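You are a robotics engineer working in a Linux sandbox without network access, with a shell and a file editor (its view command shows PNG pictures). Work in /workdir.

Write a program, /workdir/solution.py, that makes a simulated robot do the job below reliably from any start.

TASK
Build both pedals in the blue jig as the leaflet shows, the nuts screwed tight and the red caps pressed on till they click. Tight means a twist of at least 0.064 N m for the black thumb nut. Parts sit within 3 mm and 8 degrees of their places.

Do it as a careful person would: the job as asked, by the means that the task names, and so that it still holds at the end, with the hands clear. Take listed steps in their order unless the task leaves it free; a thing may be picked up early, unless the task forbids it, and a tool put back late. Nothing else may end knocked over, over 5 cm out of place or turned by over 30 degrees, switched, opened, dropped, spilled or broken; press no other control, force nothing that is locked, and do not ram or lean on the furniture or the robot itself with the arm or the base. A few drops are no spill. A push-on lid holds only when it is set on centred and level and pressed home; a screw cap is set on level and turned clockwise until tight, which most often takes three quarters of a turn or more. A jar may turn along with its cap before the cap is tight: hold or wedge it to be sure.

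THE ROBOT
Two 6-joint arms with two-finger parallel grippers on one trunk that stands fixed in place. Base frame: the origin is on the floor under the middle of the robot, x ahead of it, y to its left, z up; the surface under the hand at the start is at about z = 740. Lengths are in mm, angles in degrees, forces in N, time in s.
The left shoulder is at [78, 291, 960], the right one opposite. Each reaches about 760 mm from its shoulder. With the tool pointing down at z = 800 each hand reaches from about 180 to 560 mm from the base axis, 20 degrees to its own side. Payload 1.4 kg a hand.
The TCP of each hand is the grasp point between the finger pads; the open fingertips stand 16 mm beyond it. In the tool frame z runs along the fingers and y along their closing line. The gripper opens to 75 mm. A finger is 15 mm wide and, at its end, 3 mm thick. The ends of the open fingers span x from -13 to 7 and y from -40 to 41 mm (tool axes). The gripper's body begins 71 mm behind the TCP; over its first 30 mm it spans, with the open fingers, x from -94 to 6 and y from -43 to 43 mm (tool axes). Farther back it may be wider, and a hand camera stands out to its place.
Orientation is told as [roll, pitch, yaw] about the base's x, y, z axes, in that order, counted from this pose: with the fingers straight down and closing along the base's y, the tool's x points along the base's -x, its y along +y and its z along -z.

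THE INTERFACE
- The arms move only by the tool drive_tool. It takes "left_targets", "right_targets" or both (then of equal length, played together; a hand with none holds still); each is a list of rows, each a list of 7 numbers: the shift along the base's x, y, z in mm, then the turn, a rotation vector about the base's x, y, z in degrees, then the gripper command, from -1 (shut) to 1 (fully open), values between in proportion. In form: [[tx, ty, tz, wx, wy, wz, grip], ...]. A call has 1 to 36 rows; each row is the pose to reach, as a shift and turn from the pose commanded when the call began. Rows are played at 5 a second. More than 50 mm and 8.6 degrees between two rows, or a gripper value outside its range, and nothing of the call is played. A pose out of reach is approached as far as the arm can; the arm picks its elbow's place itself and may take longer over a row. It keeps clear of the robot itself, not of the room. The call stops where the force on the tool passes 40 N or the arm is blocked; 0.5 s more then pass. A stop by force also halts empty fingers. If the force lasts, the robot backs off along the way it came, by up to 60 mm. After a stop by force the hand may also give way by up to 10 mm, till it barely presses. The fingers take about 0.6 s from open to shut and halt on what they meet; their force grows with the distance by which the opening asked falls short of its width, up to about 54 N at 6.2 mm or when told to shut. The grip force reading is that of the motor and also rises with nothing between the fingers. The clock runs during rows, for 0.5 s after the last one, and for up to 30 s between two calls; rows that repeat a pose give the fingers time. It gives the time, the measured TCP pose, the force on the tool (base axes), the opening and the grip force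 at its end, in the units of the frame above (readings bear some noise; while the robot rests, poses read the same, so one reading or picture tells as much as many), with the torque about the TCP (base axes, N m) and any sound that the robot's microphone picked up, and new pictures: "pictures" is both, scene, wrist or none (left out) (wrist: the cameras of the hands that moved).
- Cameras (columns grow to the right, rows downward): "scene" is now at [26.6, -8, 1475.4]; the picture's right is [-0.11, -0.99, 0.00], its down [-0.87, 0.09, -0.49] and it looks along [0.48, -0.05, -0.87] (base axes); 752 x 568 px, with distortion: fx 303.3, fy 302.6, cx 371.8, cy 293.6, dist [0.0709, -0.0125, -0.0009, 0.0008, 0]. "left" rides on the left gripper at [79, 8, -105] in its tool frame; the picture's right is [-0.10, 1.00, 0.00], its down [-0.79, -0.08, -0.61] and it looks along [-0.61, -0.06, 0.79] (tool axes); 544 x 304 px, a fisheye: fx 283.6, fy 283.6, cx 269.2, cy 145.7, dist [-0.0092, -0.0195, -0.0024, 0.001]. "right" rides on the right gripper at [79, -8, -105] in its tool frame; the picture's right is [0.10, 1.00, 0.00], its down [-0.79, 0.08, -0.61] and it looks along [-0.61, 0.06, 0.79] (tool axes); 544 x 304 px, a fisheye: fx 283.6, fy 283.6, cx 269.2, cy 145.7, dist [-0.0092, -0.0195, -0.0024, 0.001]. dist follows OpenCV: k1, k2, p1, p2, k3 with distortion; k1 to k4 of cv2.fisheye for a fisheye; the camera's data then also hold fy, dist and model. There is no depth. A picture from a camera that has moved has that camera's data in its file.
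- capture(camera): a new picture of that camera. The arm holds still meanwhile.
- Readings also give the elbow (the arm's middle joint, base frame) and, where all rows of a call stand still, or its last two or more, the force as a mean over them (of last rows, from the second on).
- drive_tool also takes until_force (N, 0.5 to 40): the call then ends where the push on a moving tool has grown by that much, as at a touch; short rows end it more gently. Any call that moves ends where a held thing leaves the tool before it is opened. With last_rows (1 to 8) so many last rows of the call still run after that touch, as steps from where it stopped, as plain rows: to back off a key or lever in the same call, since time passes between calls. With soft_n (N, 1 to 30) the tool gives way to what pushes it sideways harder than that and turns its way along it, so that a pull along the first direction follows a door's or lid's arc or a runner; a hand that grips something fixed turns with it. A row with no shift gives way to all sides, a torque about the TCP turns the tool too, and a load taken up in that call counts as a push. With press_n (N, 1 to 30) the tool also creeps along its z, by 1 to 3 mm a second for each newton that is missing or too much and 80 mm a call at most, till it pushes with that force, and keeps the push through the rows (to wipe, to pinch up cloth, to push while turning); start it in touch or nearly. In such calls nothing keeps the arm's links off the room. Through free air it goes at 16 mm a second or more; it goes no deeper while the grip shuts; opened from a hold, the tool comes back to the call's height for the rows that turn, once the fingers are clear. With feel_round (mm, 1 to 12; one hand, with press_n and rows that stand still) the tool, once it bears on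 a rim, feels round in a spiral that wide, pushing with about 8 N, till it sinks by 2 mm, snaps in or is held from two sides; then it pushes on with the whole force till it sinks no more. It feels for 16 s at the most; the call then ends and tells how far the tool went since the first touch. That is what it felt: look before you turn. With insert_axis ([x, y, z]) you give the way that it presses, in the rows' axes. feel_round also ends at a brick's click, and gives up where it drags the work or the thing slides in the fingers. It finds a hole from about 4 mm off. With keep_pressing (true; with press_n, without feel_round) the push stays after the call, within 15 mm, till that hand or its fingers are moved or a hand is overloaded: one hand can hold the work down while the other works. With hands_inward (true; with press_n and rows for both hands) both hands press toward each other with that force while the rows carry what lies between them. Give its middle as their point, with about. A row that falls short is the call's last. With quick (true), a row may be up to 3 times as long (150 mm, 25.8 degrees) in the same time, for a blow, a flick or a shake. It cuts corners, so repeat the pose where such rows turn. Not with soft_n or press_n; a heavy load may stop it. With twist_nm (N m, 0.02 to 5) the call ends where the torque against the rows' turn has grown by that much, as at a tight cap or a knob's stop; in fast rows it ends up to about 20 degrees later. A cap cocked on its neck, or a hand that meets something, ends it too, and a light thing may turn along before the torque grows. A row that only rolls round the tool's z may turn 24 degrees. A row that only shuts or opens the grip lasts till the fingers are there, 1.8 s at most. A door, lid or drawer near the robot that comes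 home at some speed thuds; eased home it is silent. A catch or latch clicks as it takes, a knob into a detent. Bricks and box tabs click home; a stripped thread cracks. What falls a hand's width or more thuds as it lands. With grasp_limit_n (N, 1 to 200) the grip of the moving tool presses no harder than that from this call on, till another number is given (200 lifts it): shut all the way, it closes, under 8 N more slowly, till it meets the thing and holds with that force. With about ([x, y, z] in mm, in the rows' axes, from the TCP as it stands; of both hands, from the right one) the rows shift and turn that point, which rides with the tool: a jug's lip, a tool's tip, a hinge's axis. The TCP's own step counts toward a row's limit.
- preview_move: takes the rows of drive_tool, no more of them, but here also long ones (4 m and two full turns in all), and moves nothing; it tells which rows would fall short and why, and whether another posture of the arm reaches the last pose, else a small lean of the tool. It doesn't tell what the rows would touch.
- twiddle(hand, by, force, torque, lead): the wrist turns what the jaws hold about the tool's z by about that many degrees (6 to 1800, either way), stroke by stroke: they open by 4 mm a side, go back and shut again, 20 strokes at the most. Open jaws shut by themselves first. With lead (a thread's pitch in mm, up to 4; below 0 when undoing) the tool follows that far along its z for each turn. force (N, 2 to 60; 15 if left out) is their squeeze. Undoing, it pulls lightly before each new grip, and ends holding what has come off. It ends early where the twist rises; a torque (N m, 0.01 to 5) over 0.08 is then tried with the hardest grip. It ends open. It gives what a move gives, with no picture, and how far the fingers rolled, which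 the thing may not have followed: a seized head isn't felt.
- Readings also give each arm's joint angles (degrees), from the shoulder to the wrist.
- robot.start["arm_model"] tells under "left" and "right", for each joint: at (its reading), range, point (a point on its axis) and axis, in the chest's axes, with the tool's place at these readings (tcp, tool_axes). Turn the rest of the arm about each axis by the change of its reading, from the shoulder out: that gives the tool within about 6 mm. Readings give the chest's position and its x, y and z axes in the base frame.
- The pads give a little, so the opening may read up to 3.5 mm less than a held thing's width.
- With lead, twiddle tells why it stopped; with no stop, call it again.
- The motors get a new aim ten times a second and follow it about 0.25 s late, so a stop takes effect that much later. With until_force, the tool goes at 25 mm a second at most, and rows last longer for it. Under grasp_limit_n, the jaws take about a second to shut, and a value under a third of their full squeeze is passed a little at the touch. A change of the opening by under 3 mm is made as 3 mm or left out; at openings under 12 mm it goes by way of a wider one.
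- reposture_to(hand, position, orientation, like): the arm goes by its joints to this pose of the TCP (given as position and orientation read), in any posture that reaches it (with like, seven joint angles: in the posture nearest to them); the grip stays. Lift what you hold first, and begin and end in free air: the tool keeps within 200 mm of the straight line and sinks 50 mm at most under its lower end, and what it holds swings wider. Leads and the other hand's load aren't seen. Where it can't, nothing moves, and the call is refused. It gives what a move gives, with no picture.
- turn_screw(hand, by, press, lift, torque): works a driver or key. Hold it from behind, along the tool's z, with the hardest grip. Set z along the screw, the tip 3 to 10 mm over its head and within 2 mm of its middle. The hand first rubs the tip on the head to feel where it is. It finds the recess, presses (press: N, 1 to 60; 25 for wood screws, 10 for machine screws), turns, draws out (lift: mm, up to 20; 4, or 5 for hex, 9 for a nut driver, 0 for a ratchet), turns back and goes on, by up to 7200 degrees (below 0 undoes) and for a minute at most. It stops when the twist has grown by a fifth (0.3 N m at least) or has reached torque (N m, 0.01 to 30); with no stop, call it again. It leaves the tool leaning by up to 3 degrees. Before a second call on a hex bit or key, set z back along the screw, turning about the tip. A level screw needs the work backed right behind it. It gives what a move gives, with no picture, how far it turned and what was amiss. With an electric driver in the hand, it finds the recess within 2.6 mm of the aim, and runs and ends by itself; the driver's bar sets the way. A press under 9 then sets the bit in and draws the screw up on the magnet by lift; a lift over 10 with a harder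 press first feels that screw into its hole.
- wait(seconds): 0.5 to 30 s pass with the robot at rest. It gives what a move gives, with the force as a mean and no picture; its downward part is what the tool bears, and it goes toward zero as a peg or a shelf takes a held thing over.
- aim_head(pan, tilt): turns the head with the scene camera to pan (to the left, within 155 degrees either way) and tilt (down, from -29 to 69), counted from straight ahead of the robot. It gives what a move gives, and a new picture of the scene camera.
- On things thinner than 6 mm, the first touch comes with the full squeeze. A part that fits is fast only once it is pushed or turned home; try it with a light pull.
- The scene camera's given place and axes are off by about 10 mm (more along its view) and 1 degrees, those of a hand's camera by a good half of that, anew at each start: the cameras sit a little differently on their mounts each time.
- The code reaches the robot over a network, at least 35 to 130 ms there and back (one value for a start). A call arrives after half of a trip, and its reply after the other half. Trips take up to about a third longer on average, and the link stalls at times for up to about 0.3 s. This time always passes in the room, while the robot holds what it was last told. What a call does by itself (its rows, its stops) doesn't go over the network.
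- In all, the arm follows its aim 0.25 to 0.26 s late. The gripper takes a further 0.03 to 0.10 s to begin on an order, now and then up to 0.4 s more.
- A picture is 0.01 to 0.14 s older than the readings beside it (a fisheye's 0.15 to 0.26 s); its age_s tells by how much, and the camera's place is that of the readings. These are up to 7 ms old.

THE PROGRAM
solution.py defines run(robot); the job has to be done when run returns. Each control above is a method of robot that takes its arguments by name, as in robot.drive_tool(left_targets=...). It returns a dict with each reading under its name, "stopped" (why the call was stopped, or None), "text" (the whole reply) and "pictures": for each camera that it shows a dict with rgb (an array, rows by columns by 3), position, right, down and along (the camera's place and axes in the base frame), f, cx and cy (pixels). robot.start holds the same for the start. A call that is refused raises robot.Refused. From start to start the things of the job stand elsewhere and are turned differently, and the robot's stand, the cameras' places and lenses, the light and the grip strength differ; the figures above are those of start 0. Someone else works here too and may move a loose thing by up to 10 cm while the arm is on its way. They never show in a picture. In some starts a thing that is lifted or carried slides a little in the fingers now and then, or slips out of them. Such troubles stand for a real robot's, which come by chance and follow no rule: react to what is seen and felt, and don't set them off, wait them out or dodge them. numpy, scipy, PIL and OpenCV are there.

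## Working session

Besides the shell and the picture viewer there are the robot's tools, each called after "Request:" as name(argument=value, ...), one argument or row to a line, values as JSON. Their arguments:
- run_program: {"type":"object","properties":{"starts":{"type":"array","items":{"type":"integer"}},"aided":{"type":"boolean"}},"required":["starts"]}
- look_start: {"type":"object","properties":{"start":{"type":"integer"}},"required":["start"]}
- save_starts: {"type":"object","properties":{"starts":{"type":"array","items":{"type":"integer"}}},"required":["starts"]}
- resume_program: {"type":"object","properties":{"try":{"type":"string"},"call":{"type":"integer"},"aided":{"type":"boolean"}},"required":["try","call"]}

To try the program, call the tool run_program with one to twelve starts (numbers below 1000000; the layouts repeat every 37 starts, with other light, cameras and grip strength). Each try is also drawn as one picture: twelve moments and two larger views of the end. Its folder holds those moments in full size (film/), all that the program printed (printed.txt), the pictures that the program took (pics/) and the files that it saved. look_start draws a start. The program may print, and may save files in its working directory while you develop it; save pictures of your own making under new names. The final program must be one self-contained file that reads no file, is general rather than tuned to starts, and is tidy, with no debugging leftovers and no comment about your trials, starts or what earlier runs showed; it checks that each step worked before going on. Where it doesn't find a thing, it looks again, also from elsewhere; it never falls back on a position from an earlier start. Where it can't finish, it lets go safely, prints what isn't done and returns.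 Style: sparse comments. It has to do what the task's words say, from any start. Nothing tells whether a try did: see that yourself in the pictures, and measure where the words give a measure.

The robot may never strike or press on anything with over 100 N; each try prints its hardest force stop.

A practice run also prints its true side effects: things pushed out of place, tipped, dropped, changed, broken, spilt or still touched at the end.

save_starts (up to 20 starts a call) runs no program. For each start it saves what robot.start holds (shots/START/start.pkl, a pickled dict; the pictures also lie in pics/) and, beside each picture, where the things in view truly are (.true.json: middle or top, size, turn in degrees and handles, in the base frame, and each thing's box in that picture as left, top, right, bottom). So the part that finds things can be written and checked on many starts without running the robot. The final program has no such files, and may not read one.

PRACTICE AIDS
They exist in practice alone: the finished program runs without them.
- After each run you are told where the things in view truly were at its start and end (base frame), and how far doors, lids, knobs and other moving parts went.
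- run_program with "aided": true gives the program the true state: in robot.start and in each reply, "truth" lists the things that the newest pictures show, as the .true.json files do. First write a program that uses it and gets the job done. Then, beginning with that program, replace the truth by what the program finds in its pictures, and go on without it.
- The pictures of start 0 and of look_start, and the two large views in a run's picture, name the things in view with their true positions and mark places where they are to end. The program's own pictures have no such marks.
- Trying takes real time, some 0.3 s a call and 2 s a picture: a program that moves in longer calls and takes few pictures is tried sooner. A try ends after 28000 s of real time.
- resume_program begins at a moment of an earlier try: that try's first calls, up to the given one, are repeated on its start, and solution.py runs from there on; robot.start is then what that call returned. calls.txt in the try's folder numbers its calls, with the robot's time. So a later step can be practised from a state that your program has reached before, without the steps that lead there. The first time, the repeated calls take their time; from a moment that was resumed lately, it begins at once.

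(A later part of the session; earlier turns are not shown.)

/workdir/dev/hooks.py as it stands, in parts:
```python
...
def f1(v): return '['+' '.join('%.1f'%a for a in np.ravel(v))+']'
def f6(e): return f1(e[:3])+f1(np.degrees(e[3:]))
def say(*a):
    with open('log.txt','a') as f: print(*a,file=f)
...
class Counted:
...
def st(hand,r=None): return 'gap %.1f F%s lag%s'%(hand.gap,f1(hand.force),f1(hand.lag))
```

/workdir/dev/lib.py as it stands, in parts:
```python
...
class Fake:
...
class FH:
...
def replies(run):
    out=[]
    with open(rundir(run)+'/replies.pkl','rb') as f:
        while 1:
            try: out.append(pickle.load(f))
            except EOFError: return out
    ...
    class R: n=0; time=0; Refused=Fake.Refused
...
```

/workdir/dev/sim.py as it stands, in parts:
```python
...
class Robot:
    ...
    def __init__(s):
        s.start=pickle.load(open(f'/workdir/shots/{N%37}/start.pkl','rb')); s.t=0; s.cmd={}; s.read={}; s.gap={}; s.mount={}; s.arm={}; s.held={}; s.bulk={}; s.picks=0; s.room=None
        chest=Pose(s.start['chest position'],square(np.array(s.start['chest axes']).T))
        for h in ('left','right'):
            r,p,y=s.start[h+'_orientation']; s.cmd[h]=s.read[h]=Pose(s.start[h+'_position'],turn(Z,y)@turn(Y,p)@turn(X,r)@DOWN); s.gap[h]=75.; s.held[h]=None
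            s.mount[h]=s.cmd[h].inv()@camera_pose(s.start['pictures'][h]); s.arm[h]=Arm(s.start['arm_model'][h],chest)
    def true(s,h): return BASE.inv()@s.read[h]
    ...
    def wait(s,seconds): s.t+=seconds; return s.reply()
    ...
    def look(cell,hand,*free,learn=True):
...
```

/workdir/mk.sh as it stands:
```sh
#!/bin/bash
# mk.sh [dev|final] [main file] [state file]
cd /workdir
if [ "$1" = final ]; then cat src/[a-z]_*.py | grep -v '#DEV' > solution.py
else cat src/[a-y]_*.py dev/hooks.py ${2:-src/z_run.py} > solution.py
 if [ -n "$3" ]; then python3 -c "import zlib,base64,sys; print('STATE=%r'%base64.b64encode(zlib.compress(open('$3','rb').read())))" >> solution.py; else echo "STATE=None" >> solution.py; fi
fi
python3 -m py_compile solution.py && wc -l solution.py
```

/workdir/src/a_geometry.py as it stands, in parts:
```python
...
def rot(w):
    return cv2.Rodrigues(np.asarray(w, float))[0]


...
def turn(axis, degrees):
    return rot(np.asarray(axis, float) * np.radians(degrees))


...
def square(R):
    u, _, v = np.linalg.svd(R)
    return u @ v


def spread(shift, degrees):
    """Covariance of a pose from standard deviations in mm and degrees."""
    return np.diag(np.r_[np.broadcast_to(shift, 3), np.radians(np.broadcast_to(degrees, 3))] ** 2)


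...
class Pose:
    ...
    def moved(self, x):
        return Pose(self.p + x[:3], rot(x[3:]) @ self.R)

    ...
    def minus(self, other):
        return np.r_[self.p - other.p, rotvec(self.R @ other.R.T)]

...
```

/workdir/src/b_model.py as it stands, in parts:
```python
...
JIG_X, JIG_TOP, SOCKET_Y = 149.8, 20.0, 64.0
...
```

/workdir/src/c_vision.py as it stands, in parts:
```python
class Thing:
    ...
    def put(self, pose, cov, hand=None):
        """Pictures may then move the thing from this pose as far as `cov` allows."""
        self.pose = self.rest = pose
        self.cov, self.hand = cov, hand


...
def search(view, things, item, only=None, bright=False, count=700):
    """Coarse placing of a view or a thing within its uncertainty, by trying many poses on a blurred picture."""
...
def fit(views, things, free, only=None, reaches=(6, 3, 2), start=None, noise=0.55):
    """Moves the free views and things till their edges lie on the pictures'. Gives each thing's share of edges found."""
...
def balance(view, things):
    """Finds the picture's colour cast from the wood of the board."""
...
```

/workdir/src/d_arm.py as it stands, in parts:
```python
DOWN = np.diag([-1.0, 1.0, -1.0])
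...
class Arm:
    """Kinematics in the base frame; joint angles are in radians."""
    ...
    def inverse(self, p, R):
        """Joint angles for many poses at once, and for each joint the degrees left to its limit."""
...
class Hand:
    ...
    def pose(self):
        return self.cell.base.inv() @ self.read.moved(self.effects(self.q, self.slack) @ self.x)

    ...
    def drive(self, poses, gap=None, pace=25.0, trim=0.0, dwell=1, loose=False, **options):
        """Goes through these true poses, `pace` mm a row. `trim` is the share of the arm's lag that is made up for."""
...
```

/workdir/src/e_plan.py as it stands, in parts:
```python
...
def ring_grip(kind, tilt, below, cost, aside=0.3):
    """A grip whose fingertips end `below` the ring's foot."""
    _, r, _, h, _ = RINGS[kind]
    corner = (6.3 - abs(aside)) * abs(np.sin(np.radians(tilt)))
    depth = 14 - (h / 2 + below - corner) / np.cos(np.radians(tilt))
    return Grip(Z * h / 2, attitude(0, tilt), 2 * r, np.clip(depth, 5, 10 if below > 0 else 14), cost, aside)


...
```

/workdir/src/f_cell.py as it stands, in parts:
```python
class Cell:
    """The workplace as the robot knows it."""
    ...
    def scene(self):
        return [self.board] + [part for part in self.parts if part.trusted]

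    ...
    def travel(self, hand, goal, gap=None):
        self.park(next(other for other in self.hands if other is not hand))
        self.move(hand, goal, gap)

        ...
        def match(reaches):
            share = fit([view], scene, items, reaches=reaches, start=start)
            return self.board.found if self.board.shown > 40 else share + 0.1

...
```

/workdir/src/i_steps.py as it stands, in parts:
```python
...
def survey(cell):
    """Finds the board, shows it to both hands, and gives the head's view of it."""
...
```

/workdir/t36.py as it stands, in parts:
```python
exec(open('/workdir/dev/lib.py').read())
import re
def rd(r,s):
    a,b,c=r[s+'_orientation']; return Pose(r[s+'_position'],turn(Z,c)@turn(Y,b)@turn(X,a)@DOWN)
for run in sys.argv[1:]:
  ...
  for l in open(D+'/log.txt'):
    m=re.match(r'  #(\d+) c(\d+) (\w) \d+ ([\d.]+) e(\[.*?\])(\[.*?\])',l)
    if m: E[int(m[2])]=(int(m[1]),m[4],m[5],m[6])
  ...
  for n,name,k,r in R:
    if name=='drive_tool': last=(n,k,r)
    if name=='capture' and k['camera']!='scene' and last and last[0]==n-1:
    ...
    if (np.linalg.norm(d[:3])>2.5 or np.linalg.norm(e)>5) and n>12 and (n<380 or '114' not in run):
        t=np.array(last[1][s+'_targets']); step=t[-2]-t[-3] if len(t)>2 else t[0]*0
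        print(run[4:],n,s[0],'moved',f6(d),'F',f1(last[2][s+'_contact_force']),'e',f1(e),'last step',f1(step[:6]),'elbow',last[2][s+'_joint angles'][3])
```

```bash
cd /workdir && cat src/e_plan.py | sed -n 1,260p
```

```text
SYMMETRY = {'spindle': 60, 'body': 180, 'reflector': 180}


class Bulk:
    """Convex blocks that move together."""

    def __init__(self, blocks):
        self.blocks = blocks
        most = max(len(block.planes) for block in blocks)
        self.planes = np.stack([np.resize(block.planes, (most, 4)) for block in blocks], 1).astype(np.float32)
        self.skin = np.vstack([block.skin(15) for block in blocks] + [block.corners for block in blocks])

    def carrying(self, thing, pose):
        corners = [(x, y, z) for x, y, z in itertools.product(*zip(thing.skin.min(0), thing.skin.max(0)))]
        return Bulk(self.blocks + [Block(pose @ corners, OTHER)])


class Room:
    """What a hand must keep clear of."""

    def __init__(self, things):
        self.points = np.vstack([where(thing) @ thing.skin for thing in things])
        self.slabs = [(where(thing), solid) for thing in things for solid in thing.solids if solid.radius > 100]

    def clearance(self, pose, bulk, most=20.0):
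        skin = pose @ bulk.skin
        near = self.points[((self.points > skin.min(0) - most) & (self.points < skin.max(0) + most)).all(1)]
        gaps = [solid.distance(at.local(skin)).min() for at, solid in self.slabs]
        if len(near):
            local = np.vstack([pose.local(near).T, np.ones(len(near))]).astype(np.float32)
            gaps.append((bulk.planes @ local).max(0).min())
        return float(min([most, *gaps]))


class Grip:
    """The tool's pose in a part's frame when it holds the part at a point, `depth` along the fingers."""

    def __init__(self, point, R, width, depth, cost, aside=0.3):
        self.pose = Pose(point - R @ (aside, 0, depth), R)
        self.point, self.width, self.cost = np.array(point, float), width, cost
        self.opening = min(FULL_GAP, width + 2 * SPARE)
        self.shallow = cost >= 3  # taken with the fingertips on the ground


def ring_grip(kind, tilt, below, cost, aside=0.3):
    """A grip whose fingertips end `below` the ring's foot."""
    _, r, _, h, _ = RINGS[kind]
    corner = (6.3 - abs(aside)) * abs(np.sin(np.radians(tilt)))
    depth = 14 - (h / 2 + below - corner) / np.cos(np.radians(tilt))
    return Grip(Z * h / 2, attitude(0, tilt), 2 * r, np.clip(depth, 5, 10 if below > 0 else 14), cost, aside)


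def grips_for(kind):
    upright, around = range(-55, 56, 5), range(-140, 141, 5)
    slanted = [t for t in around if 30 < abs(t) < 95]  # for a long part that lies flat
    if kind in RINGS:
        return [ring_grip(kind, t, 3, 0) for t in upright] + [ring_grip(kind, t, -1.3, 3, np.clip(t / 3, -4, 4)) for t in upright]
    if kind == 'spindle':
        grips = [Grip(Z * z, attitude(a, t), width, 5, cost) for a in range(0, 60, 10) for t in upright
                 for z, width, cost in ((60, 8.9, 0), (98, 6.9, 0.7))]
        return grips + [Grip(Z * z, attitude(a, t), width, 11.5, 4 + abs(z - 55) / 15, -2 * np.sign(t)) for a in range(0, 60, 10)
                        for t in slanted for z, width in ((40, 9.7), (60, 8.9), (82, 7.6))]
    if kind == 'reflector':
        grips = [Grip(Z * 53, attitude(a, t), width, 8, cost) for t in upright for a, width, cost in ((0, 6.6, 0), (90, 13.7, 0.5))]
        return grips + [Grip(Z * 51 - turn(Z, a) @ X * 3.3 * np.sign(t), attitude(a, t), width, depth, 3) for t in slanted
                        for a, width, depth in ((0, 6.6, 8), (90, 13.7, 12 if abs(t) < 70 else 10))]
    if kind == 'cap':
        grips = [Grip(Z * z, attitude(0, t), 26, depth, cost + extra) for t in around
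                 for z, cost in ((15, 0), (7, 2), (20, 2)) for depth, extra in ((5, 0), (9, 0.7), (12, 2.5))]
        return grips + [Grip(Z * 13.5, turn(X, a) @ attitude(0, t), 27, depth, cost) for a in (90, -90) for t in (0, 5, 10)
                        for depth, cost in ((6, 2), (13, 3.5), (18, 6))]
    grips = [Grip(Z * 71, attitude(a, t), 25.8, depth, cost) for a in range(0, 180, 15) for t in around
             for depth, cost in ((7, 0), (10, 0.7), (12.5, 3))]
    grips += [Grip(Z * z, attitude(a, t), 20.2, depth, 0.3 + abs(a) / 20 + cost) for z in (24, 30, 36, 41, 46) for a in (-30, -15, 0, 15, 30)
              for t in around if abs(t) > 35 for depth, cost in ((8, 0), (11.5, 2))]
    for y in (-36.6, 36.6):
        grips += [Grip((0, y, 56), attitude(90, t), 19.3, 6, 1.5) for t in around]
        grips += [Grip((0, y, z), attitude(0, t), 13, 6, 2.5) for z in (24, 29, 41, 46) for t in around if abs(t) > 35]
        grips += [Grip((0, y, 34.9), turn(X, a) @ attitude(0, t), 61.8, 7, 2) for a in (90, -90) for t in range(0, 360, 10)]
    return grips


@functools.lru_cache(None)
def grips_of(kind):
    own = Room([Thing(kind, SHAPES[kind])])
    fingers = functools.lru_cache(None)(lambda gap: Bulk(finger_blocks(gap, 1)))
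    return [grip for grip in grips_for(kind) if own.clearance(grip.pose, fingers(grip.opening)) > 1.5]


class Stop:
    """A place where a part is taken or left: it moves upright over `rise`, and is let go at one of the heights in `drops`.
    The last carry may only begin at a stop that is ready. A stop without a rise is the hand that holds the part."""

    def __init__(self, pose, rise, drops=(0.0,), cost=0.0, ready=True, room=None, drop_cost=0.04):
        self.pose, self.rise, self.drops, self.cost, self.ready, self.room = pose, rise, drops, cost, ready, room
        self.drop_cost = drop_cost


class Leg:
    """One carry: which hand, which grip, the part's pose at both ends, and the open hand's way in and out."""

    def __init__(self, router, start, end, cost):
        _, self.hand, self.grip, self.source = router.parts(*start)
        self.stop, _, _, self.target = router.parts(*end)
        self.approach, (self.drop, self.retreat) = router.checked[start][1], router.checked[end]
        self.cost = cost


def awkwardness(R):
    """A hand sees best, and sags least, when it points down with a slight tilt."""
    tilt = np.degrees(np.arctan2(-R[:, 2, 0], -R[:, 2, 2])) - 12
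    return (tilt / np.where(tilt > 0, 24, 40)) ** 2 + 12 * R[:, 2, 1] ** 2


class Router:
    """Finds the cheapest carries that take a part to a goal, setting it down on the way where one grip cannot do."""

    def __init__(self, hands, grips, part, room, start, goals, spots=()):
        self.hands, self.grips, self.room, self.stops = hands, grips, room, [start, *goals, *spots]
        self.own, self.goals = Room([Thing(part.kind, SHAPES[part.kind])]), 1 + len(goals)
        self.turns = [Pose(R=turn(Z, a)) for a in range(0, 360, SYMMETRY.get(part.kind, 15))]
        if part.kind in RINGS or part.kind == 'reflector':
            self.turns += [spun @ Pose(Z * part.skin[:, 2].max(), turn(X, 180)) for spun in self.turns]
        held = [[spun @ grip.pose for spun in self.turns] for grip in grips]
        p, R = np.array([[h.p for h in row] for row in held]), np.array([[h.R for h in row] for row in held])
        self.cost = np.full((len(self.stops), len(hands)) + p.shape[:2], np.inf, np.float32)
        for n, stop in enumerate(self.stops):
            if stop.rise is None:
                self.cost[n] = 0
                continue
            at, axes = stop.pose @ p, stop.pose.R @ R
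            usable = (axes[..., 2, 2] < -0.55) & (np.abs(axes[..., 2, 1]) < 0.6)
            at, axes = at[usable], axes[usable]
            for h, hand in enumerate(hands):
                low, high = (hand.reach(at + Z * z, axes)[1] for z in (stop.drops[0], stop.rise + 12))
                self.cost[n, h][usable] = awkwardness(axes) + (low + high) / 2 + stop.cost
        for (h, hand), (g, grip) in itertools.product(enumerate(hands), enumerate(grips)):
            self.cost[0, h, g] += 2 * sum(used is hand and alike(grip, other) for used, other in part.tried)
        self.cost += np.array([grip.cost for grip in grips], np.float32)[:, None] / 2
        self.cost = self.cost.reshape(len(self.stops), -1, len(self.turns))
        self.useful = np.flatnonzero(np.isfinite(self.cost).any(2).sum(0) > 1)
        self.cost = self.cost[:, self.useful]
        self.best, self.checked = self.cost.min(2), {}

    def parts(self, n, k, s):
        h, g = divmod(self.useful[k], len(self.grips))
        return self.stops[n], self.hands[h], self.grips[g], self.stops[n].pose @ self.turns[s]

    def way_out(self, hand, pose, grip):
        """The shift that takes the open hand clear of the part itself: upward if it can, else back along the fingers."""
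        tool = pose @ grip.pose
        for way in (Z, -tool.axis):
            for length in range(8, 130, 8):
                gap = self.own.clearance(grip.pose.shifted(way @ pose.R * length), hand.shape(grip.opening))
                if gap < 1 or not hand.reaches(tool.shifted(way * length)):
                    break
                if gap > 7 and length >= 24:
                    return way * length

    def check(self, n, k, s):
        stop, hand, grip, pose = self.parts(n, k, s)
        if stop.rise is None:
            self.checked[n, k, s] = 0, None
            return
        room, bulk, tool = stop.room or self.room, hand.shape(grip.opening), pose @ grip.pose
        penalty, way = np.inf, None
        for drop in stop.drops:
            gap = room.clearance(tool.shifted(Z * drop), bulk)
            if drop == stop.drops[-1] or min(gap, room.clearance(tool.shifted(Z * drop), hand.shape(grip.width))) > 2:
                way = self.way_out(hand, pose.shifted(Z * drop), grip) if gap > -0.5 else None
                break
        if way is not None:
            shifts = [Z * z for z in np.arange(drop + 8, stop.rise + 30, 16)] + [Z * drop + way * t for t in (0.5, 1)]
            above = min(room.clearance(tool.shifted(shift), bulk) for shift in shifts)
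            if above > 0.5:
                penalty = 1.5 * (1 - min(gap, 5) / 5) ** 2 + 6 * max(0, 1 - gap) + stop.drop_cost * (drop - stop.drops[0])
                penalty += 2 * (1 - min(above, 10) / 10) ** 2 + 12 * max(0, 2 - above)
        self.checked[n, k, s] = drop, way
        self.cost[n, k, s] += penalty
        self.best[n, k] = self.cost[n, k].min()

    def cheapest(self, most_legs):
        """The cost and the chain of (stop, grip) pairs, as far as the checks made so far allow."""
        unready = np.array([0 if stop.ready else np.inf for stop in self.stops], np.float32)
        fetched = np.where(np.arange(len(self.stops)) == 0, 0, np.inf).astype(np.float32)  # to get the part to each stop
        finish, layers, best = self.best[1:self.goals].min(0), [], (np.inf, [])
        for count in range(most_legs):
            at = np.flatnonzero(np.isfinite(fetched))
            if not len(at):
                break
            holding = fetched[at, None] + self.best[at]
            total = holding + unready[at, None] + finish
            m, k = np.unravel_index(total.argmin(), total.shape)
            if total[m, k] < best[0]:
                chain = [(at[m], k), (1 + self.best[1:self.goals, k].argmin(), k)]
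                for before, held in reversed(layers):
                    n = chain[0][0]
                    g = (held.min(0) + self.best[n]).argmin()
                    chain = [(before[held[:, g].argmin()], g), (n, g)] + chain
                best = float(total[m, k]), chain
            if count < most_legs - 1:
                layers.append((at, holding))
                fetched = (holding.min(0) + self.best).min(1) + 3
                fetched[:self.goals] = np.inf
        return best

    def legs(self, most_legs=1):
        for _ in range(4000 if len(self.useful) else 0):
            cost, chain = self.cheapest(most_legs)
            chain = [(n, k, int(self.cost[n, k].argmin())) for n, k in chain]
            unchecked = {key for key in chain if key not in self.checked}
            if not unchecked:
                return [Leg(self, start, end, cost) for start, end in zip(chain[::2], chain[1::2])]
            for key in unchecked:
                self.check(*key)
        return []


def alike(a, b):
    difference = a.pose.minus(b.pose)
    return np.linalg.norm(a.point - b.point) < 5 and np.degrees(np.linalg.norm(difference[3:])) < 18


def crossing(hand, a, b, bulge, room, bulk, margin):
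    """The poses between two, by the joints and with a bulge; None unless they keep the margin from the room."""
    qa, qb = (hand.reach(pose.p[None], pose.R[None])[0][0] for pose in (a, b))
    count = int(max(np.linalg.norm(a.p - b.p) / 12, np.degrees(np.abs(qa - qb).max()) / 4, np.abs(bulge).max() / 1.2)) + 1
    base, floors, path = hand.frame.inv(), [room.clearance(pose, bulk) - 0.5 for pose in (a, b)], {}
    for k in sorted(range(1, count), key=lambda k: -(k & -k)):
        t = k / count
        pose = path[k] = base @ hand.arm.forward(qa + t * (qb - qa) + np.radians(bulge) * np.sin(np.pi * t))[0]
        needed = min(margin, *(floor + 0.2 * np.linalg.norm(pose.p - end.p) for floor, end in zip(floors, (a, b))))
        if room.clearance(pose, bulk) < needed or bulge.any() and 0.15 < t < 0.85 and not hand.reaches(pose):
            return None
    return [path[k] for k in range(2, count - 1, 2)]


def free_path(hand, goal, room, bulk):
    """Poses that lead to the goal clear of the room: up, across by the joints, and down."""
    ends = []
    for pose in (hand.pose, goal):
        least, lifts = min(room.clearance(pose, bulk), 3) - 0.5, [pose]
        for z in range(15, 181, 15):
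            lifted = pose.shifted(Z * z)
            if not hand.reaches(lifted) or room.clearance(lifted, bulk) < least:
                break
            lifts.append(lifted)
        ends.append(lifts)
    steps = [{min(k, len(lifts) - 1) for k in (0, 2, 4, 7, 10, 12)} for lifts in ends]
    plain = np.array([(0, out - up, -out, 0, 0, 0) for up in (0, 15, 30, 50) for out in (0, 12)], float)
    wild = np.random.default_rng(0).normal(0, 20, (40, 6))
    for margin, bulges in ((14, plain), (7, plain), (7, wild)):
        for i, j, bulge in sorted(itertools.product(*steps, bulges), key=lambda way: 15 * (way[0] + way[1]) + 4 * np.abs(way[2]).sum()):
            a, b = ends[0][i], ends[1][j]
            path = crossing(hand, a, b, bulge, room, bulk, margin)
            if path is not None:
                return [a] * (2 if i else 0) + path + [b] * (2 if j else 0) + [goal]
    raise Trouble('no free way for the %s hand' % hand.side)
```

```bash
cd /workdir && cat > dev/x_swing.py <<'E'

def run(robot):
    import time
    robot = Counted(robot)
    cell = Cell(robot)
    survey(cell)
    for part in cell.parts:
        if not part.trusted: part.put(Pose((0, 2000, 0)), part.cov); part.trusted = True
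    hand = cell.hands[1]
    grip = ring_grip('nut', 40, 3, 0)
    def circle(headings, up=0): return [Pose((JIG_X, -64, 123 + up), turn(Z, h)) @ grip.pose for h in headings]
    H = np.arange(84, -37, -8)
    def series(tag):
        views = []
        for k in range(4):
            views.append(hand.view())
            time.sleep(0.15)
        cov = views[0].cov + spread(8, 1.5)
        for view in views:
            expected = view.pose; view.cov = cov
            search(view, cell.scene() + view.riders, view, only=cell.scene()); balance(view, cell.scene())
            q = fit([view], cell.scene(), [view], reaches=(6, 3, 2, 2), start=[expected])
            say(tag, '%.2f' % q, f6(view.pose.minus(expected)))
        say('   ', st(hand), f1(np.degrees(hand.q)))
    cell.travel(hand, circle(H[:1], 24)[0], 25)
    series('travel')
    cell.look(hand)
    hand.drive(circle(H[:1]), pace=7); series('down'); cell.look(hand)
    hand.drive(circle(H[1:])); series('out')
    hand.drive(circle(H[::-1])); series('back')
    hand.drive(circle(H[1:]))
    hand.drive(circle(H[::-1]), dwell=4); series('back dwell4')
    hand.drive(circle(H[1:]))
    hand.drive(circle(list(H[::-1][:-2]) + [73, 77, 80, 82.5, 83.5, 84])); series('back eased')
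    hand.drive(circle(H[1:]))
    hand.drive(circle(H[::-1]), dwell=0)
    for k in range(3):
        r = robot.wait(seconds=0.5); say('wait', f1(r['right_joint angles']), f1(r['right_contact_force']))
    series('waited')
    hand.drive(circle(H[:1], 60), pace=30); series('up fast')
    hand.drive(circle(H[:1], 0), pace=30); series('down fast')
E
./mk.sh dev dev/x_swing.py
```

```text
2331 solution.py
```

Request:
run_program(
  starts=[114],
  aided=true,
)

```text
start 114: the program ran to its end; ended at 78 s after 61 calls; force stops 0; side effects: none; picture: runs/028_start114/film.png
truly, at the start (base frame, mm): pedal spindle middle [485.0, 255.0, 814.0], turned -90.0 degrees; green shaft seal middle [382.0, 130.0, 764.0], turned -90.0 degrees; large pedal bearing middle [382.0, 20.0, 765.0], turned -90.0 degrees; pedal body middle [646.0, 9.0, 753.0], turned -92.0 degrees; small pedal bearing middle [382.0, 185.0, 765.0], turned -90.0 degrees; brass bush middle [382.0, 75.0, 766.0], turned -90.0 degrees; amber reflector middle [470.0, 140.0, 782.0], turned -90.0 degrees; amber reflector middle [470.0, 195.0, 782.0], turned -90.0 degrees; pedal spindle middle [485.0, -305.0, 814.0], turned -90.0 degrees; green shaft seal middle [382.0, -180.0, 764.0], turned -90.0 degrees; large pedal bearing middle [382.0, -70.0, 765.0], turned -90.0 degrees; pedal body middle [314.0, -67.0, 780.0], turned -106.0 degrees; small pedal bearing middle [382.0, -235.0, 765.0], turned -90.0 degrees; brass bush middle [382.0, -125.0, 766.0], turned -90.0 degrees; amber reflector middle [470.0, -190.0, 782.0], turned -90.0 degrees; amber reflector middle [470.0, -245.0, 782.0], turned -90.0 degrees
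truly, at the end (base frame, mm): pedal spindle middle [485.0, 255.0, 814.0], turned -90.0 degrees; green shaft seal middle [382.0, 130.0, 764.0], turned -90.0 degrees; large pedal bearing middle [382.0, 20.0, 765.0], turned -90.0 degrees; pedal body middle [646.0, 9.0, 753.0], turned -92.0 degrees; small pedal bearing middle [382.0, 185.0, 765.0], turned -90.0 degrees; brass bush middle [382.0, 75.0, 766.0], turned -90.0 degrees; amber reflector middle [470.0, 140.0, 782.0], turned -90.0 degrees; amber reflector middle [470.0, 195.0, 782.0], turned -90.0 degrees; pedal spindle middle [485.0, -305.0, 814.0], turned -90.0 degrees; green shaft seal middle [382.0, -180.0, 764.0], turned -90.0 degrees; large pedal bearing middle [382.0, -70.0, 765.0], turned -90.0 degrees; pedal body middle [314.0, -67.0, 780.0], turned -106.0 degrees; small pedal bearing middle [382.0, -235.0, 765.0], turned -90.0 degrees; brass bush middle [382.0, -125.0, 766.0], turned -90.0 degrees; amber reflector middle [470.0, -190.0, 782.0], turned -90.0 degrees; amber reflector middle [470.0, -245.0, 782.0], turned -90.0 degrees
```

```bash
cd /workdir && cat runs/028_start114/log.txt | cut -c1-140
```

```text
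base [386.7 -36.2 752.0] -0.1
  #0 c5 l 563 0.91 e[3.0 -16.0 -3.2][0.6 -3.8 -2.5]
  #1 c8 r 505 0.86 e[-0.4 6.7 3.9][3.3 -5.7 1.8]
    missing? large bearing [0.0 -45.0 10.0] 31 0.10 1
travel 0.66 [10.6 -3.7 6.5][0.1 -3.6 -0.6]
travel 0.67 [8.7 -4.2 3.8][0.0 -3.2 -0.6]
travel 0.68 [3.4 -5.8 -3.4][-0.3 -2.0 -0.6]
travel 0.65 [-0.1 -6.6 -8.2][-0.6 -1.1 -0.6]
    gap 25.5 F[-1.1 -0.3 1.7] lag[1.0 -2.1 2.4] [14.0 54.6 44.5 70.1 53.0 -62.3]
  #2 c14 r 466 0.66 e[-0.1 -6.8 -8.6][-0.6 -1.0 -0.5]
down 0.66 [-0.4 1.6 1.1][0.1 -0.3 0.2]
down 0.66 [-0.6 1.6 1.1][0.1 -0.3 0.2]
down 0.67 [-0.5 1.7 1.0][0.1 -0.3 0.2]
down 0.67 [-0.5 1.7 1.1][0.0 -0.3 0.2]
    gap 25.5 F[-0.4 -0.6 0.7] lag[-0.3 -0.3 0.3] [15.1 56.5 45.0 68.6 52.3 -61.9]
  #3 c20 r 462 0.67 e[-0.4 1.7 0.9][0.1 -0.2 0.2]
out 0.82 [3.1 0.3 -0.3][-0.4 0.1 0.2]
out 0.84 [3.0 0.3 -0.8][-0.4 0.2 0.2]
out 0.83 [2.9 0.3 -0.9][-0.5 0.1 0.2]
out 0.83 [2.8 0.3 -0.8][-0.4 0.2 0.2]
    gap 25.5 F[1.9 1.0 1.0] lag[-0.1 -0.6 1.7] [30.0 53.0 52.2 62.1 125.1 61.3]
back 0.66 [9.0 3.4 11.2][0.5 -2.1 0.1]
back 0.65 [6.5 2.8 7.9][0.3 -1.5 0.1]
back 0.65 [0.8 1.0 0.8][-0.0 -0.3 0.1]
back 0.63 [-1.0 0.5 -1.5][-0.2 0.2 0.1]
    gap 25.5 F[5.0 1.8 2.4] lag[-1.0 0.1 -0.4] [14.8 56.5 45.5 68.2 52.4 -61.5]
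back dwell4 0.65 [2.2 1.7 2.6][0.1 -0.7 0.1]
back dwell4 0.64 [-0.3 1.1 -0.4][-0.1 -0.1 0.1]
back dwell4 0.64 [-0.1 1.0 -0.3][-0.1 -0.1 0.1]
back dwell4 0.64 [-0.1 1.1 -0.3][-0.1 -0.1 0.1]
    gap 25.5 F[9.4 1.8 0.3] lag[-2.5 -0.6 -2.6] [14.8 56.7 45.7 68.3 52.4 -61.7]
back eased 0.66 [0.0 1.0 0.3][-0.0 -0.2 0.1]
back eased 0.65 [-0.1 1.0 0.3][-0.0 -0.2 0.1]
back eased 0.64 [-0.0 1.1 0.2][-0.0 -0.2 0.1]
back eased 0.65 [-0.1 0.9 0.3][-0.0 -0.2 0.1]
    gap 25.5 F[2.4 1.2 0.8] lag[-0.1 0.0 1.0] [14.8 56.3 45.5 67.9 52.4 -61.2]
wait [14.7 56.7 0.0 45.3 68.4 52.2 -61.7] [8.7 1.1 0.9]
wait [14.7 56.7 0.0 45.3 68.4 52.2 -61.7] [8.6 2.1 1.4]
wait [14.7 56.7 0.0 45.3 68.4 52.2 -61.7] [7.3 1.8 0.2]
waited 0.63 [0.3 0.9 -0.6][-0.0 -0.2 0.1]
waited 0.63 [0.2 0.9 -0.5][-0.0 -0.2 0.1]
waited 0.64 [0.3 0.8 -0.6][-0.0 -0.2 0.1]
waited 0.64 [0.2 0.8 -0.6][-0.0 -0.2 0.1]
    gap 25.5 F[4.5 1.6 1.2] lag[-2.1 -0.5 -1.1] [14.7 56.8 45.2 68.7 52.3 -61.7]
  TEXT c52 right hand out of reach, approached as far as the arm can: row 3 (row 3: joint 4 at its end (1 is at the shoulder); short by 6.0 
up fast 0.72 [26.6 8.6 28.5][1.3 -5.0 0.2]
up fast 0.73 [26.3 8.3 29.1][1.3 -5.0 0.2]
up fast 0.09 [-18.6 -13.5 -8.2][1.5 5.2 2.9]
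up fast 0.10 [-16.1 -26.4 -3.1][2.0 4.2 2.9]
    gap 25.5 F[3.3 2.1 -2.1] lag[-6.1 -2.2 -13.8] [14.8 65.7 16.7 89.2 52.3 -61.5]
down fast 0.67 [-23.8 -6.3 7.0][0.8 -3.1 0.1]
down fast 0.67 [-23.5 -6.2 1.6][0.5 -2.0 0.1]
down fast 0.67 [-23.8 -6.3 -3.2][0.2 -0.9 0.1]
down fast 0.64 [-24.4 -6.6 -8.3][-0.2 0.4 0.1]
    gap 25.5 F[-9.2 -2.1 -0.9] lag[2.6 0.5 -3.5] [14.7 55.1 49.1 64.3 52.2 -61.8]
```

```bash
cd /workdir && export OMP_NUM_THREADS=1; cat > t37.py <<'E'
exec(open('/workdir/dev/lib.py').read())
import re
def rd(r,s):
    a,b,c=r[s+'_orientation']; return Pose(r[s+'_position'],turn(Z,c)@turn(Y,b)@turn(X,a)@DOWN)
st=Fake(0).start; chest=Pose(st['chest position'],square(np.array(st['chest axes']).T)); A={s:Arm(st['arm_model'][s],chest) for s in ('left','right')}
out=[]
for D in sorted(sum([glob.glob('/workdir/runs/%s_*'%a) for a in sys.argv[1:]],[])):
  run=os.path.basename(D); R=replies(run); E={}
  for l in open(D+'/log.txt'):
    m=re.match(r'  #(\d+) c(\d+) (\w) \d+ ([\d.]+) e(\[.*?\])(\[.*?\])',l)
    if m and int(m[1])>6: E[int(m[2])]=np.array((m[5][1:-1]+' '+m[6][1:-1]).split(),float)
  for (n0,name0,k0,r0),(n,name,k,r) in zip(R,R[1:]):
    if name=='capture' and name0=='drive_tool' and n in E and not r0['stopped'] and k['camera']+'_targets' in k0:
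        s=k['camera']; t=np.array(k0[s+'_targets'])[:,:6]; t=np.vstack([np.zeros(6),t]); t[:,3:]=np.radians(t[:,3:]); end=rd(r0,s)
        o=Pose(end.p-t[-1,:3],rot(t[-1,3:]).T@end.R); P=[o.moved(x) for x in t[-7:]]
        q=np.degrees(A[s].inverse(np.array([p.p for p in P]),np.array([p.R for p in P]))[0]); dq=np.abs(np.diff(q,axis=0))
        out.append((*dq[-5:].max(0)[:4],q[-1,2],np.hypot(E[n][0],E[n][2]),abs(E[n][1]),abs(E[n][4]),int(run.split('start')[1]),n))
o=np.array(out); print(len(o))
for j,name in ((2,'elbow'),(1,'shoulder'),(0,'base')):
  for lo,hi in ((0,1),(1,2),(2,3),(3,4),(4,5),(5,6),(6,8),(8,30)):
    txt=''
    for a,b in ((0,52),(52,70),(70,180)):
        m=(o[:,j]>=lo)&(o[:,j]<hi)&(o[:,4]>=a)&(o[:,4]<b)
        txt+=' | n %3d exz %.1f/%.1f ey %.1f/%.1f'%(m.sum(),*np.percentile(o[m,5],(50,90)),*np.percentile(o[m,6],(50,90))) if m.sum() else ' |'+' '*31
    print('%8s %d-%2d'%(name,lo,hi),txt)
for r in o[np.argsort(-o[:,5])[:14]]: print(f1(r))
E
python3 t37.py 025 027
```

```text
3754
   elbow 0- 1  | n 115 exz 0.6/1.6 ey 0.4/1.3 | n 1012 exz 0.5/1.1 ey 0.3/1.1 | n 1132 exz 0.4/0.9 ey 0.4/1.0
   elbow 1- 2  | n  48 exz 0.6/1.3 ey 0.4/1.3 | n 180 exz 0.6/1.5 ey 0.4/1.2 | n 181 exz 0.6/1.3 ey 0.4/1.1
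   elbow 2- 3  | n  28 exz 0.8/1.8 ey 0.8/1.4 | n 139 exz 0.5/1.4 ey 0.8/1.6 | n 162 exz 0.6/1.4 ey 0.5/1.2
   elbow 3- 4  | n  21 exz 0.5/1.7 ey 0.3/1.3 | n  42 exz 0.6/1.3 ey 0.6/1.5 | n  96 exz 0.5/1.2 ey 0.6/1.1
   elbow 4- 5  | n   3 exz 0.7/0.8 ey 0.5/0.8 | n  14 exz 1.1/1.5 ey 0.7/1.2 | n  41 exz 0.7/1.3 ey 0.6/1.5
   elbow 5- 6  | n   4 exz 0.8/8.3 ey 1.2/1.6 | n  12 exz 0.7/1.2 ey 0.5/1.0 | n  48 exz 0.6/1.3 ey 0.6/1.8
   elbow 6- 8  | n   7 exz 0.9/6.2 ey 1.8/2.2 | n  17 exz 0.6/1.7 ey 1.0/2.0 | n  77 exz 0.6/1.2 ey 0.6/1.4
   elbow 8-30  | n 319 exz 0.4/1.5 ey 0.4/0.8 | n  45 exz 0.4/0.6 ey 0.5/0.9 | n  11 exz 0.8/1.2 ey 0.4/1.4
shoulder 0- 1  | n 138 exz 0.6/1.5 ey 0.3/1.2 | n 1128 exz 0.5/1.1 ey 0.3/1.1 | n 994 exz 0.5/1.0 ey 0.4/1.0
shoulder 1- 2  | n  11 exz 0.7/0.9 ey 1.0/1.7 | n 105 exz 0.6/1.3 ey 0.7/1.4 | n 399 exz 0.4/1.1 ey 0.4/1.1
shoulder 2- 3  | n  23 exz 0.5/1.6 ey 0.3/1.7 | n  65 exz 0.6/1.3 ey 0.6/1.2 | n 196 exz 0.6/1.3 ey 0.6/1.2
shoulder 3- 4  | n  47 exz 0.8/2.1 ey 0.7/1.7 | n 110 exz 0.6/1.8 ey 0.9/1.7 | n 118 exz 0.6/1.0 ey 0.7/1.5
shoulder 4- 5  | n   6 exz 0.5/1.1 ey 0.7/2.5 | n   8 exz 0.4/1.6 ey 0.5/1.0 | n  32 exz 0.7/1.3 ey 0.5/1.5
shoulder 5- 6  | n  83 exz 0.3/0.6 ey 0.5/0.8 | n  25 exz 0.5/0.6 ey 0.5/0.8 | n   8 exz 0.7/1.2 ey 0.5/1.0
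shoulder 6- 8  | n 230 exz 0.4/1.7 ey 0.3/0.7 | n  20 exz 0.4/0.7 ey 0.5/1.0 | n   1 exz 1.0/1.0 ey 0.1/0.1
shoulder 8-30  | n   7 exz 4.4/5.2 ey 1.6/2.0 |                                |                               
    base 0- 1  | n 212 exz 0.5/1.4 ey 0.4/1.3 | n 1132 exz 0.5/1.1 ey 0.3/1.0 | n 1317 exz 0.5/1.0 ey 0.4/1.1
    base 1- 2  | n 324 exz 0.4/1.8 ey 0.4/0.9 | n 187 exz 0.6/1.5 ey 0.6/1.5 | n 200 exz 0.6/1.2 ey 0.6/1.4
    base 2- 3  | n   9 exz 1.7/2.2 ey 1.5/2.2 | n 129 exz 0.6/1.5 ey 0.9/1.5 | n 150 exz 0.7/1.4 ey 0.6/1.4
    base 3- 4  |                                | n  11 exz 0.7/1.5 ey 1.0/1.6 | n  70 exz 0.5/0.9 ey 0.6/1.3
    base 4- 5  |                                | n   2 exz 1.1/1.4 ey 1.1/1.6 | n   8 exz 0.9/1.4 ey 0.5/0.8
    base 5- 6  |                                |                                | n   3 exz 0.1/0.2 ey 0.6/0.7
    base 6- 8  |                                |                                |                               
    base 8-30  |                                |                                |                               
[0.9 6.7 12.9 12.0 41.1 29.8 6.4 3.3 114.0 370.0]
[1.4 7.4 15.6 12.7 68.3 19.6 2.5 1.8 114.0 393.0]
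[0.3 0.6 0.9 1.4 71.0 13.3 3.0 0.7 114.0 395.0]
[1.3 7.6 7.7 7.7 51.5 11.6 0.9 1.9 40.0 860.0]
[0.9 1.1 5.5 4.4 42.1 11.4 1.7 1.1 114.0 363.0]
[0.2 0.2 0.5 0.2 59.3 9.2 1.0 0.5 114.0 376.0]
[1.9 2.6 1.6 3.3 55.8 6.4 2.1 0.0 114.0 378.0]
[1.3 8.0 15.9 16.2 45.2 6.2 2.1 0.9 130.0 349.0]
[1.3 7.8 15.4 15.8 45.9 6.0 2.0 0.9 130.0 329.0]
[1.3 8.0 15.7 16.0 45.5 5.5 2.2 0.5 130.0 334.0]
[0.0 0.6 0.4 1.2 41.4 5.4 1.0 0.8 114.0 365.0]
[0.1 0.0 0.8 1.2 84.6 4.8 2.1 0.7 114.0 487.0]
[1.3 8.3 16.4 16.5 43.9 4.5 1.6 0.7 130.0 364.0]
[1.2 8.5 16.8 16.6 42.5 4.5 1.9 0.5 130.0 369.0]
```

```bash
cd /workdir && grep -n TROUBLE runs/027_start136/log.txt runs/027_start113/log.txt | cut -c1-150; for r in 027_start136 027_start113; do grep -B14 -A3 "^TROUBLE" runs/$r/log.txt | cut -c1-175; echo; done
```

```text
runs/027_start136/log.txt:29:TROUBLE the board is not where it was (c32 t108 r119)
runs/027_start136/log.txt:41:TROUBLE the board is not where it was (c45 t153 r165)
runs/027_start136/log.txt:683:TROUBLE the left hand did not get through: None (c853 t1677 r2274)
runs/027_start113/log.txt:240:TROUBLE the fingers did not get the body (c258 t517 r588)
runs/027_start113/log.txt:349:TROUBLE the body does not go on (c381 t694 r917)
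  inspect cap [235.0 -44.0 -2.0] -> [239.4 -45.7 -11.9] [0.1 0.0 1.0] merit 0.89 (0.80 0.61 0.14) lead 0.33
  hunt cap [('0.42', '[231.0 80.0]'), ('0.26', '[257.0 404.0]'), ('0.18', '[319.0 294.0]')]
  #8 c24 r 789 0.82 e[0.3 -0.0 0.1][-0.2 -0.1 -0.1]
  #9 c27 l 967 0.92 e[-0.4 -0.5 0.1][0.0 -0.2 -0.1]
  inspect cap [231.0 80.0 -2.0] -> [222.0 81.4 1.5] [1.0 -0.1 -0.1] merit 0.64 (0.67 0.45 0.15) lead 0.45
== checkpoint (c27 t76 r74) {'drive_tool': 37, 'aim_head': 4, 'capture': 18}
later body [232.1 185.3 -8.5] 4.2 (c27 t76 r76)
later body [229.5 -170.6 1.7] 24.8 (c27 t76 r78)
later cap [239.4 -45.7 -11.9] inf (c27 t76 r90)
route cap r(5,50)(0,55) g[0.0 15.0] d0 to[50.0 0.0] > r(0,35)(30,35) g[0.0 15.0] d3 to[149.8 -64.0] 17.5 to wait (c27 t76 r93)
pick cap [239.4 -45.7 -11.9] r(5,50)(0,55) g[0.0 15.0] d0 to[50.0 0.0] (c27 t76 r101)
  #10 c30 r 743 0.65 e[-0.7 -0.2 -0.9][-0.3 0.0 0.2] | cap 36 0.59 d[0.6 -0.1 0.6][0.7 -0.4 -0.0]
  #11 c32 r 182 0.22 e[0.1 -1.9 -1.1][0.1 0.1 -0.5] | cap 0 0.00 d[-0.6 0.1 -0.6][-0.7 0.4 0.0]
  raised: the board is not where it was
TROUBLE the board is not where it was (c32 t108 r119)
base [431.7 38.1 752.0] 0.8
  #12 c36 l 759 0.91 e[-0.5 -0.7 -0.2][0.0 -0.2 0.1]
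  #13 c39 r 1074 0.86 e[-0.3 0.4 0.3][-0.1 0.0 0.2]
later cap [240.0 -45.9 -11.4] inf (c39 t130 r139)
route cap r(5,50)(0,55) g[0.0 20.0] d0 to[50.0 0.0] > r(0,35)(30,35) g[0.0 15.0] d3 to[149.8 -64.0] 18.4 to wait (c39 t130 r143)
pick cap [240.0 -45.9 -11.4] r(5,50)(0,55) g[0.0 20.0] d0 to[50.0 0.0] (c39 t130 r151)
  #14 c41 r 696 0.70 e[1.1 -2.9 -0.5][-0.1 0.0 -0.3] | cap 32 0.44 d[0.1 -0.0 -0.2][0.0 -0.2 0.0]
  #15 c43 r 257 0.59 e[1.0 -1.9 -0.6][-0.1 -0.1 -0.1] | cap 0 0.00 d[-0.1 0.0 0.2][-0.0 0.2 -0.0]
    miss 0.6 -2.3 -0.1 [0.0 -0.4 -0.2] gap 35.1 F[-4.0 -3.7 0.7] lag[0.4 0.3 0.6]
  #16 c45 r 318 0.09 e[0.2 0.0 -0.2][-0.0 -0.0 -0.0] | cap 0 0.00 d[0.0 0.0 0.0][0.0 0.0 0.0]
  raised: the board is not where it was
TROUBLE the board is not where it was (c45 t153 r165)
base [431.8 38.0 752.0] 0.8
  #17 c49 l 738 0.92 e[1.0 0.2 0.3][0.0 -0.0 -0.0]
  #18 c52 r 1055 0.86 e[-0.8 0.6 0.9][0.1 0.0 0.2]
--
  #261 c843 l 1118 0.83 e[-0.4 -0.6 -0.0][-0.2 -0.2 -0.1]
  in seat reflector [0.5 0.0 0.2] 0.65 22 True
== checkpoint (c844 t1662 r2258) {'drive_tool': 1598, 'aim_head': 9, 'capture': 395}
route reflector l(0,30)(0,30) g[0.0 53.0] d10 to[149.8 100.9] 2.0  (c844 t1662 r2258)
pick reflector [88.0 220.0 0.0] l(0,30)(0,30) g[0.0 53.0] d10 to[149.8 100.9] (c844 t1662 r2258)
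  #262 c846 l 813 0.91 e[0.2 0.0 0.1][0.1 0.1 0.2] | reflector 46 0.66 d[-0.0 -0.5 -0.0][0.0 -0.1 -0.9]
  #263 c848 l 827 0.91 e[0.0 0.1 0.1][0.0 0.1 0.1] | reflector 50 0.59 d[0.1 0.2 0.1][0.2 0.3 0.1]
    miss -0.2 0.4 -0.0 [-0.0 -0.2 0.2] gap 16.2 F[-0.6 -0.1 1.6] lag[0.4 0.4 0.0]
  shut gap 6.3 F[1.6 -0.5 0.8] lag[0.2 0.5 0.3]
  #264 c851 l 829 0.89 e[-0.2 0.1 -0.8][0.0 0.1 0.0] | reflector 38 0.63 d[0.7 -0.1 -0.4][-0.1 0.7 -0.2]
    SLID [-0.5 -0.8 16.2][0.5 -10.0 -0.7] 0.78
  TEXT c852 left hand out of reach, approached as far as the arm can: row 14 (row 14: the arm can't take that pose from this posture; short by 25.0 mm and 1.0 degrees)
  TEXT c853 left hand out of reach, approached as far as the arm can: row 1 (row 1: the arm can't take that pose from this posture; short by 16.0 mm and 1.0 degrees)
  raised: the left hand did not get through: None
TROUBLE the left hand did not get through: None (c853 t1677 r2274)
set down reflector [50.0 0.0 0.0] [0.0 0.0 1.0] (c853 t1677 r2274)
  #265 c856 l 1036 0.92 e[0.4 0.9 0.3][-0.1 0.0 0.1] | reflector 73 0.66 d[-0.1 -0.3 0.1][0.5 -0.2 -0.0]
    miss -7.6 5.5 7.8 [-0.8 -0.6 -0.1] gap 6.3 F[-3.8 3.4 0.4] lag[-3.8 7.6 1.5]

  inspect body [171.0 306.0 10.0] -> [179.6 266.6 99.9] [-0.4 -0.0 -0.9] merit 0.02 (0.18 0.06 0.10) lead 0.52
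  #87 c247 l 621 0.93 e[-0.7 -1.4 0.1][0.1 -0.0 -0.2]
  inspect body [101.0 -38.0 10.0] -> [53.3 -67.2 0.2] [0.0 0.0 1.0] merit 0.63 (0.61 0.28 0.08) lead 0.83
route body l(-30,35)(0,35) g[0.0 71.0] d0 to[149.8 64.0] 2.0  (c247 t500 r569)
pick body [53.3 -67.2 0.2] l(-30,35)(0,35) g[0.0 71.0] d0 to[149.8 64.0] (c247 t500 r569)
  #88 c249 l 976 0.89 e[1.1 1.1 -0.0][-0.0 0.0 0.1] | body 343 0.67 d[0.9 -0.3 0.2][-0.5 -0.8 -0.1]
  #89 c251 l 961 0.88 e[0.6 0.0 1.0][-0.0 -0.1 0.0] | body 418 0.60 d[-0.6 0.1 0.7][2.0 3.6 0.1]
    miss -1.1 0.3 3.1 [-2.5 -4.5 0.1] gap 34.5 F[-2.5 1.7 5.0] lag[2.8 -1.9 3.1]
  #90 c253 l 931 0.87 e[0.3 -0.1 0.4][-0.0 -0.1 -0.0] | body 402 0.58 d[0.1 0.0 1.2][2.8 4.4 -0.1]
    miss -1.2 0.3 3.2 [-3.4 -6.1 0.1] gap 34.5 F[-2.5 2.3 3.2] lag[5.0 -2.8 4.1]
  #91 c255 l 1007 0.89 e[0.2 -0.5 0.5][-0.1 -0.1 -0.1] | body 430 0.56 d[0.2 -0.2 0.8][1.8 2.9 -0.1]
    miss -0.4 0.4 3.2 [-2.4 -4.3 0.1] gap 34.5 F[-2.9 1.5 4.2] lag[4.1 -1.8 3.4]
  shut gap 0.0 F[0.3 0.1 0.0] lag[0.4 -0.2 -1.4]
  raised: the fingers did not get the body
TROUBLE the fingers did not get the body (c258 t517 r588)
  #92 c261 l 830 0.90 e[-0.6 -0.3 -0.2][0.0 0.1 -0.2]
  hunt body [('0.23', '[99.0 -112.0]')]
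  #93 c263 l 550 0.90 e[-0.1 0.3 0.1][0.2 0.0 0.2]
--
    miss -0.1 -0.5 0.9 [0.2 0.2 -0.4] gap 25.5 F[-2.2 0.3 -0.6] lag[0.6 -0.3 0.3]
  #138 c369 l 911 0.96 e[0.2 -0.0 -0.1][-0.0 -0.0 -0.0] | body 387 0.20 d[-0.5 -0.1 0.4][0.2 -0.2 0.1] | spindle 6 0.84 d[0.0 0.0 0.0][-0.2 0.3 -0.0]
    miss -0.7 -0.3 0.2 [0.1 -0.1 -0.4] gap 25.5 F[0.6 -0.8 -0.5] lag[-0.7 0.5 0.3]
  #139 c371 l 901 0.96 e[0.3 1.3 1.3][-0.1 -0.2 0.2] | body 383 0.17 d[-0.4 -0.0 0.3][0.1 -0.2 0.2]
  edge 10 at 10.0 [4.0 -2.4] gap 25.5 F[-5.4 1.9 4.7] lag[0.9 -1.6 4.6]
  #140 c374 l 925 0.96 e[0.0 0.7 -0.7][-0.0 0.1 0.1] | body 387 0.20 d[0.2 -0.1 -0.1][0.1 0.2 -0.0] | spindle 4 0.50 d[-0.0 -0.0 0.0][0.3 -0.2 0.0]
    miss 0.8 0.9 -1.3 [-0.2 0.2 -0.3] gap 25.5 F[4.9 -0.7 -1.7] lag[0.5 -0.6 -0.5]
  #141 c376 l 909 0.97 e[0.3 0.4 -0.1][-0.1 -0.0 0.0] | body 378 0.20 d[0.2 -0.0 -0.1][0.0 0.3 -0.0] | spindle 3 0.67 d[0.0 0.0 -0.0][-0.2 0.3 0.0]
    miss 0.5 -0.4 -0.4 [0.3 0.1 -0.2] gap 25.5 F[4.5 -0.6 -1.4] lag[0.5 -0.4 -0.4]
  #142 c378 l 909 0.97 e[-0.4 -0.4 -0.2][-0.0 -0.0 -0.1] | body 379 0.21 d[-0.3 -0.0 0.2][0.1 -0.3 0.1] | spindle 3 0.33 d[-0.0 -0.0 0.0][0.2 -0.3 -0.0]
    miss -0.2 -0.1 -0.4 [-0.4 0.0 -0.1] gap 25.5 F[5.3 -1.6 -1.6] lag[-0.4 0.0 -0.2]
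  #143 c380 l 891 0.95 e[0.0 -0.1 0.9][-0.1 -0.1 0.0] | body 383 0.19 d[-0.7 0.0 0.4][-0.1 -0.7 -0.0]
  edge 10 at 10.1 [1.2 -0.4] gap 25.5 F[2.9 0.0 1.8] lag[2.4 -1.0 4.9]
  raised: the body does not go on
TROUBLE the body does not go on (c381 t694 r917)
set down body [50.0 0.0 0.0] [0.0 0.0 1.0] (c381 t694 r917)
  #144 c383 l 997 0.94 e[0.1 0.2 -0.2][0.0 0.0 0.0] | body 386 0.23 d[0.5 0.4 -0.2][-0.5 0.4 -0.2]
    miss -1.1 2.4 7.5 [0.7 0.2 0.4] gap 25.5 F[0.4 -0.1 0.3] lag[0.1 2.7 1.6]
```

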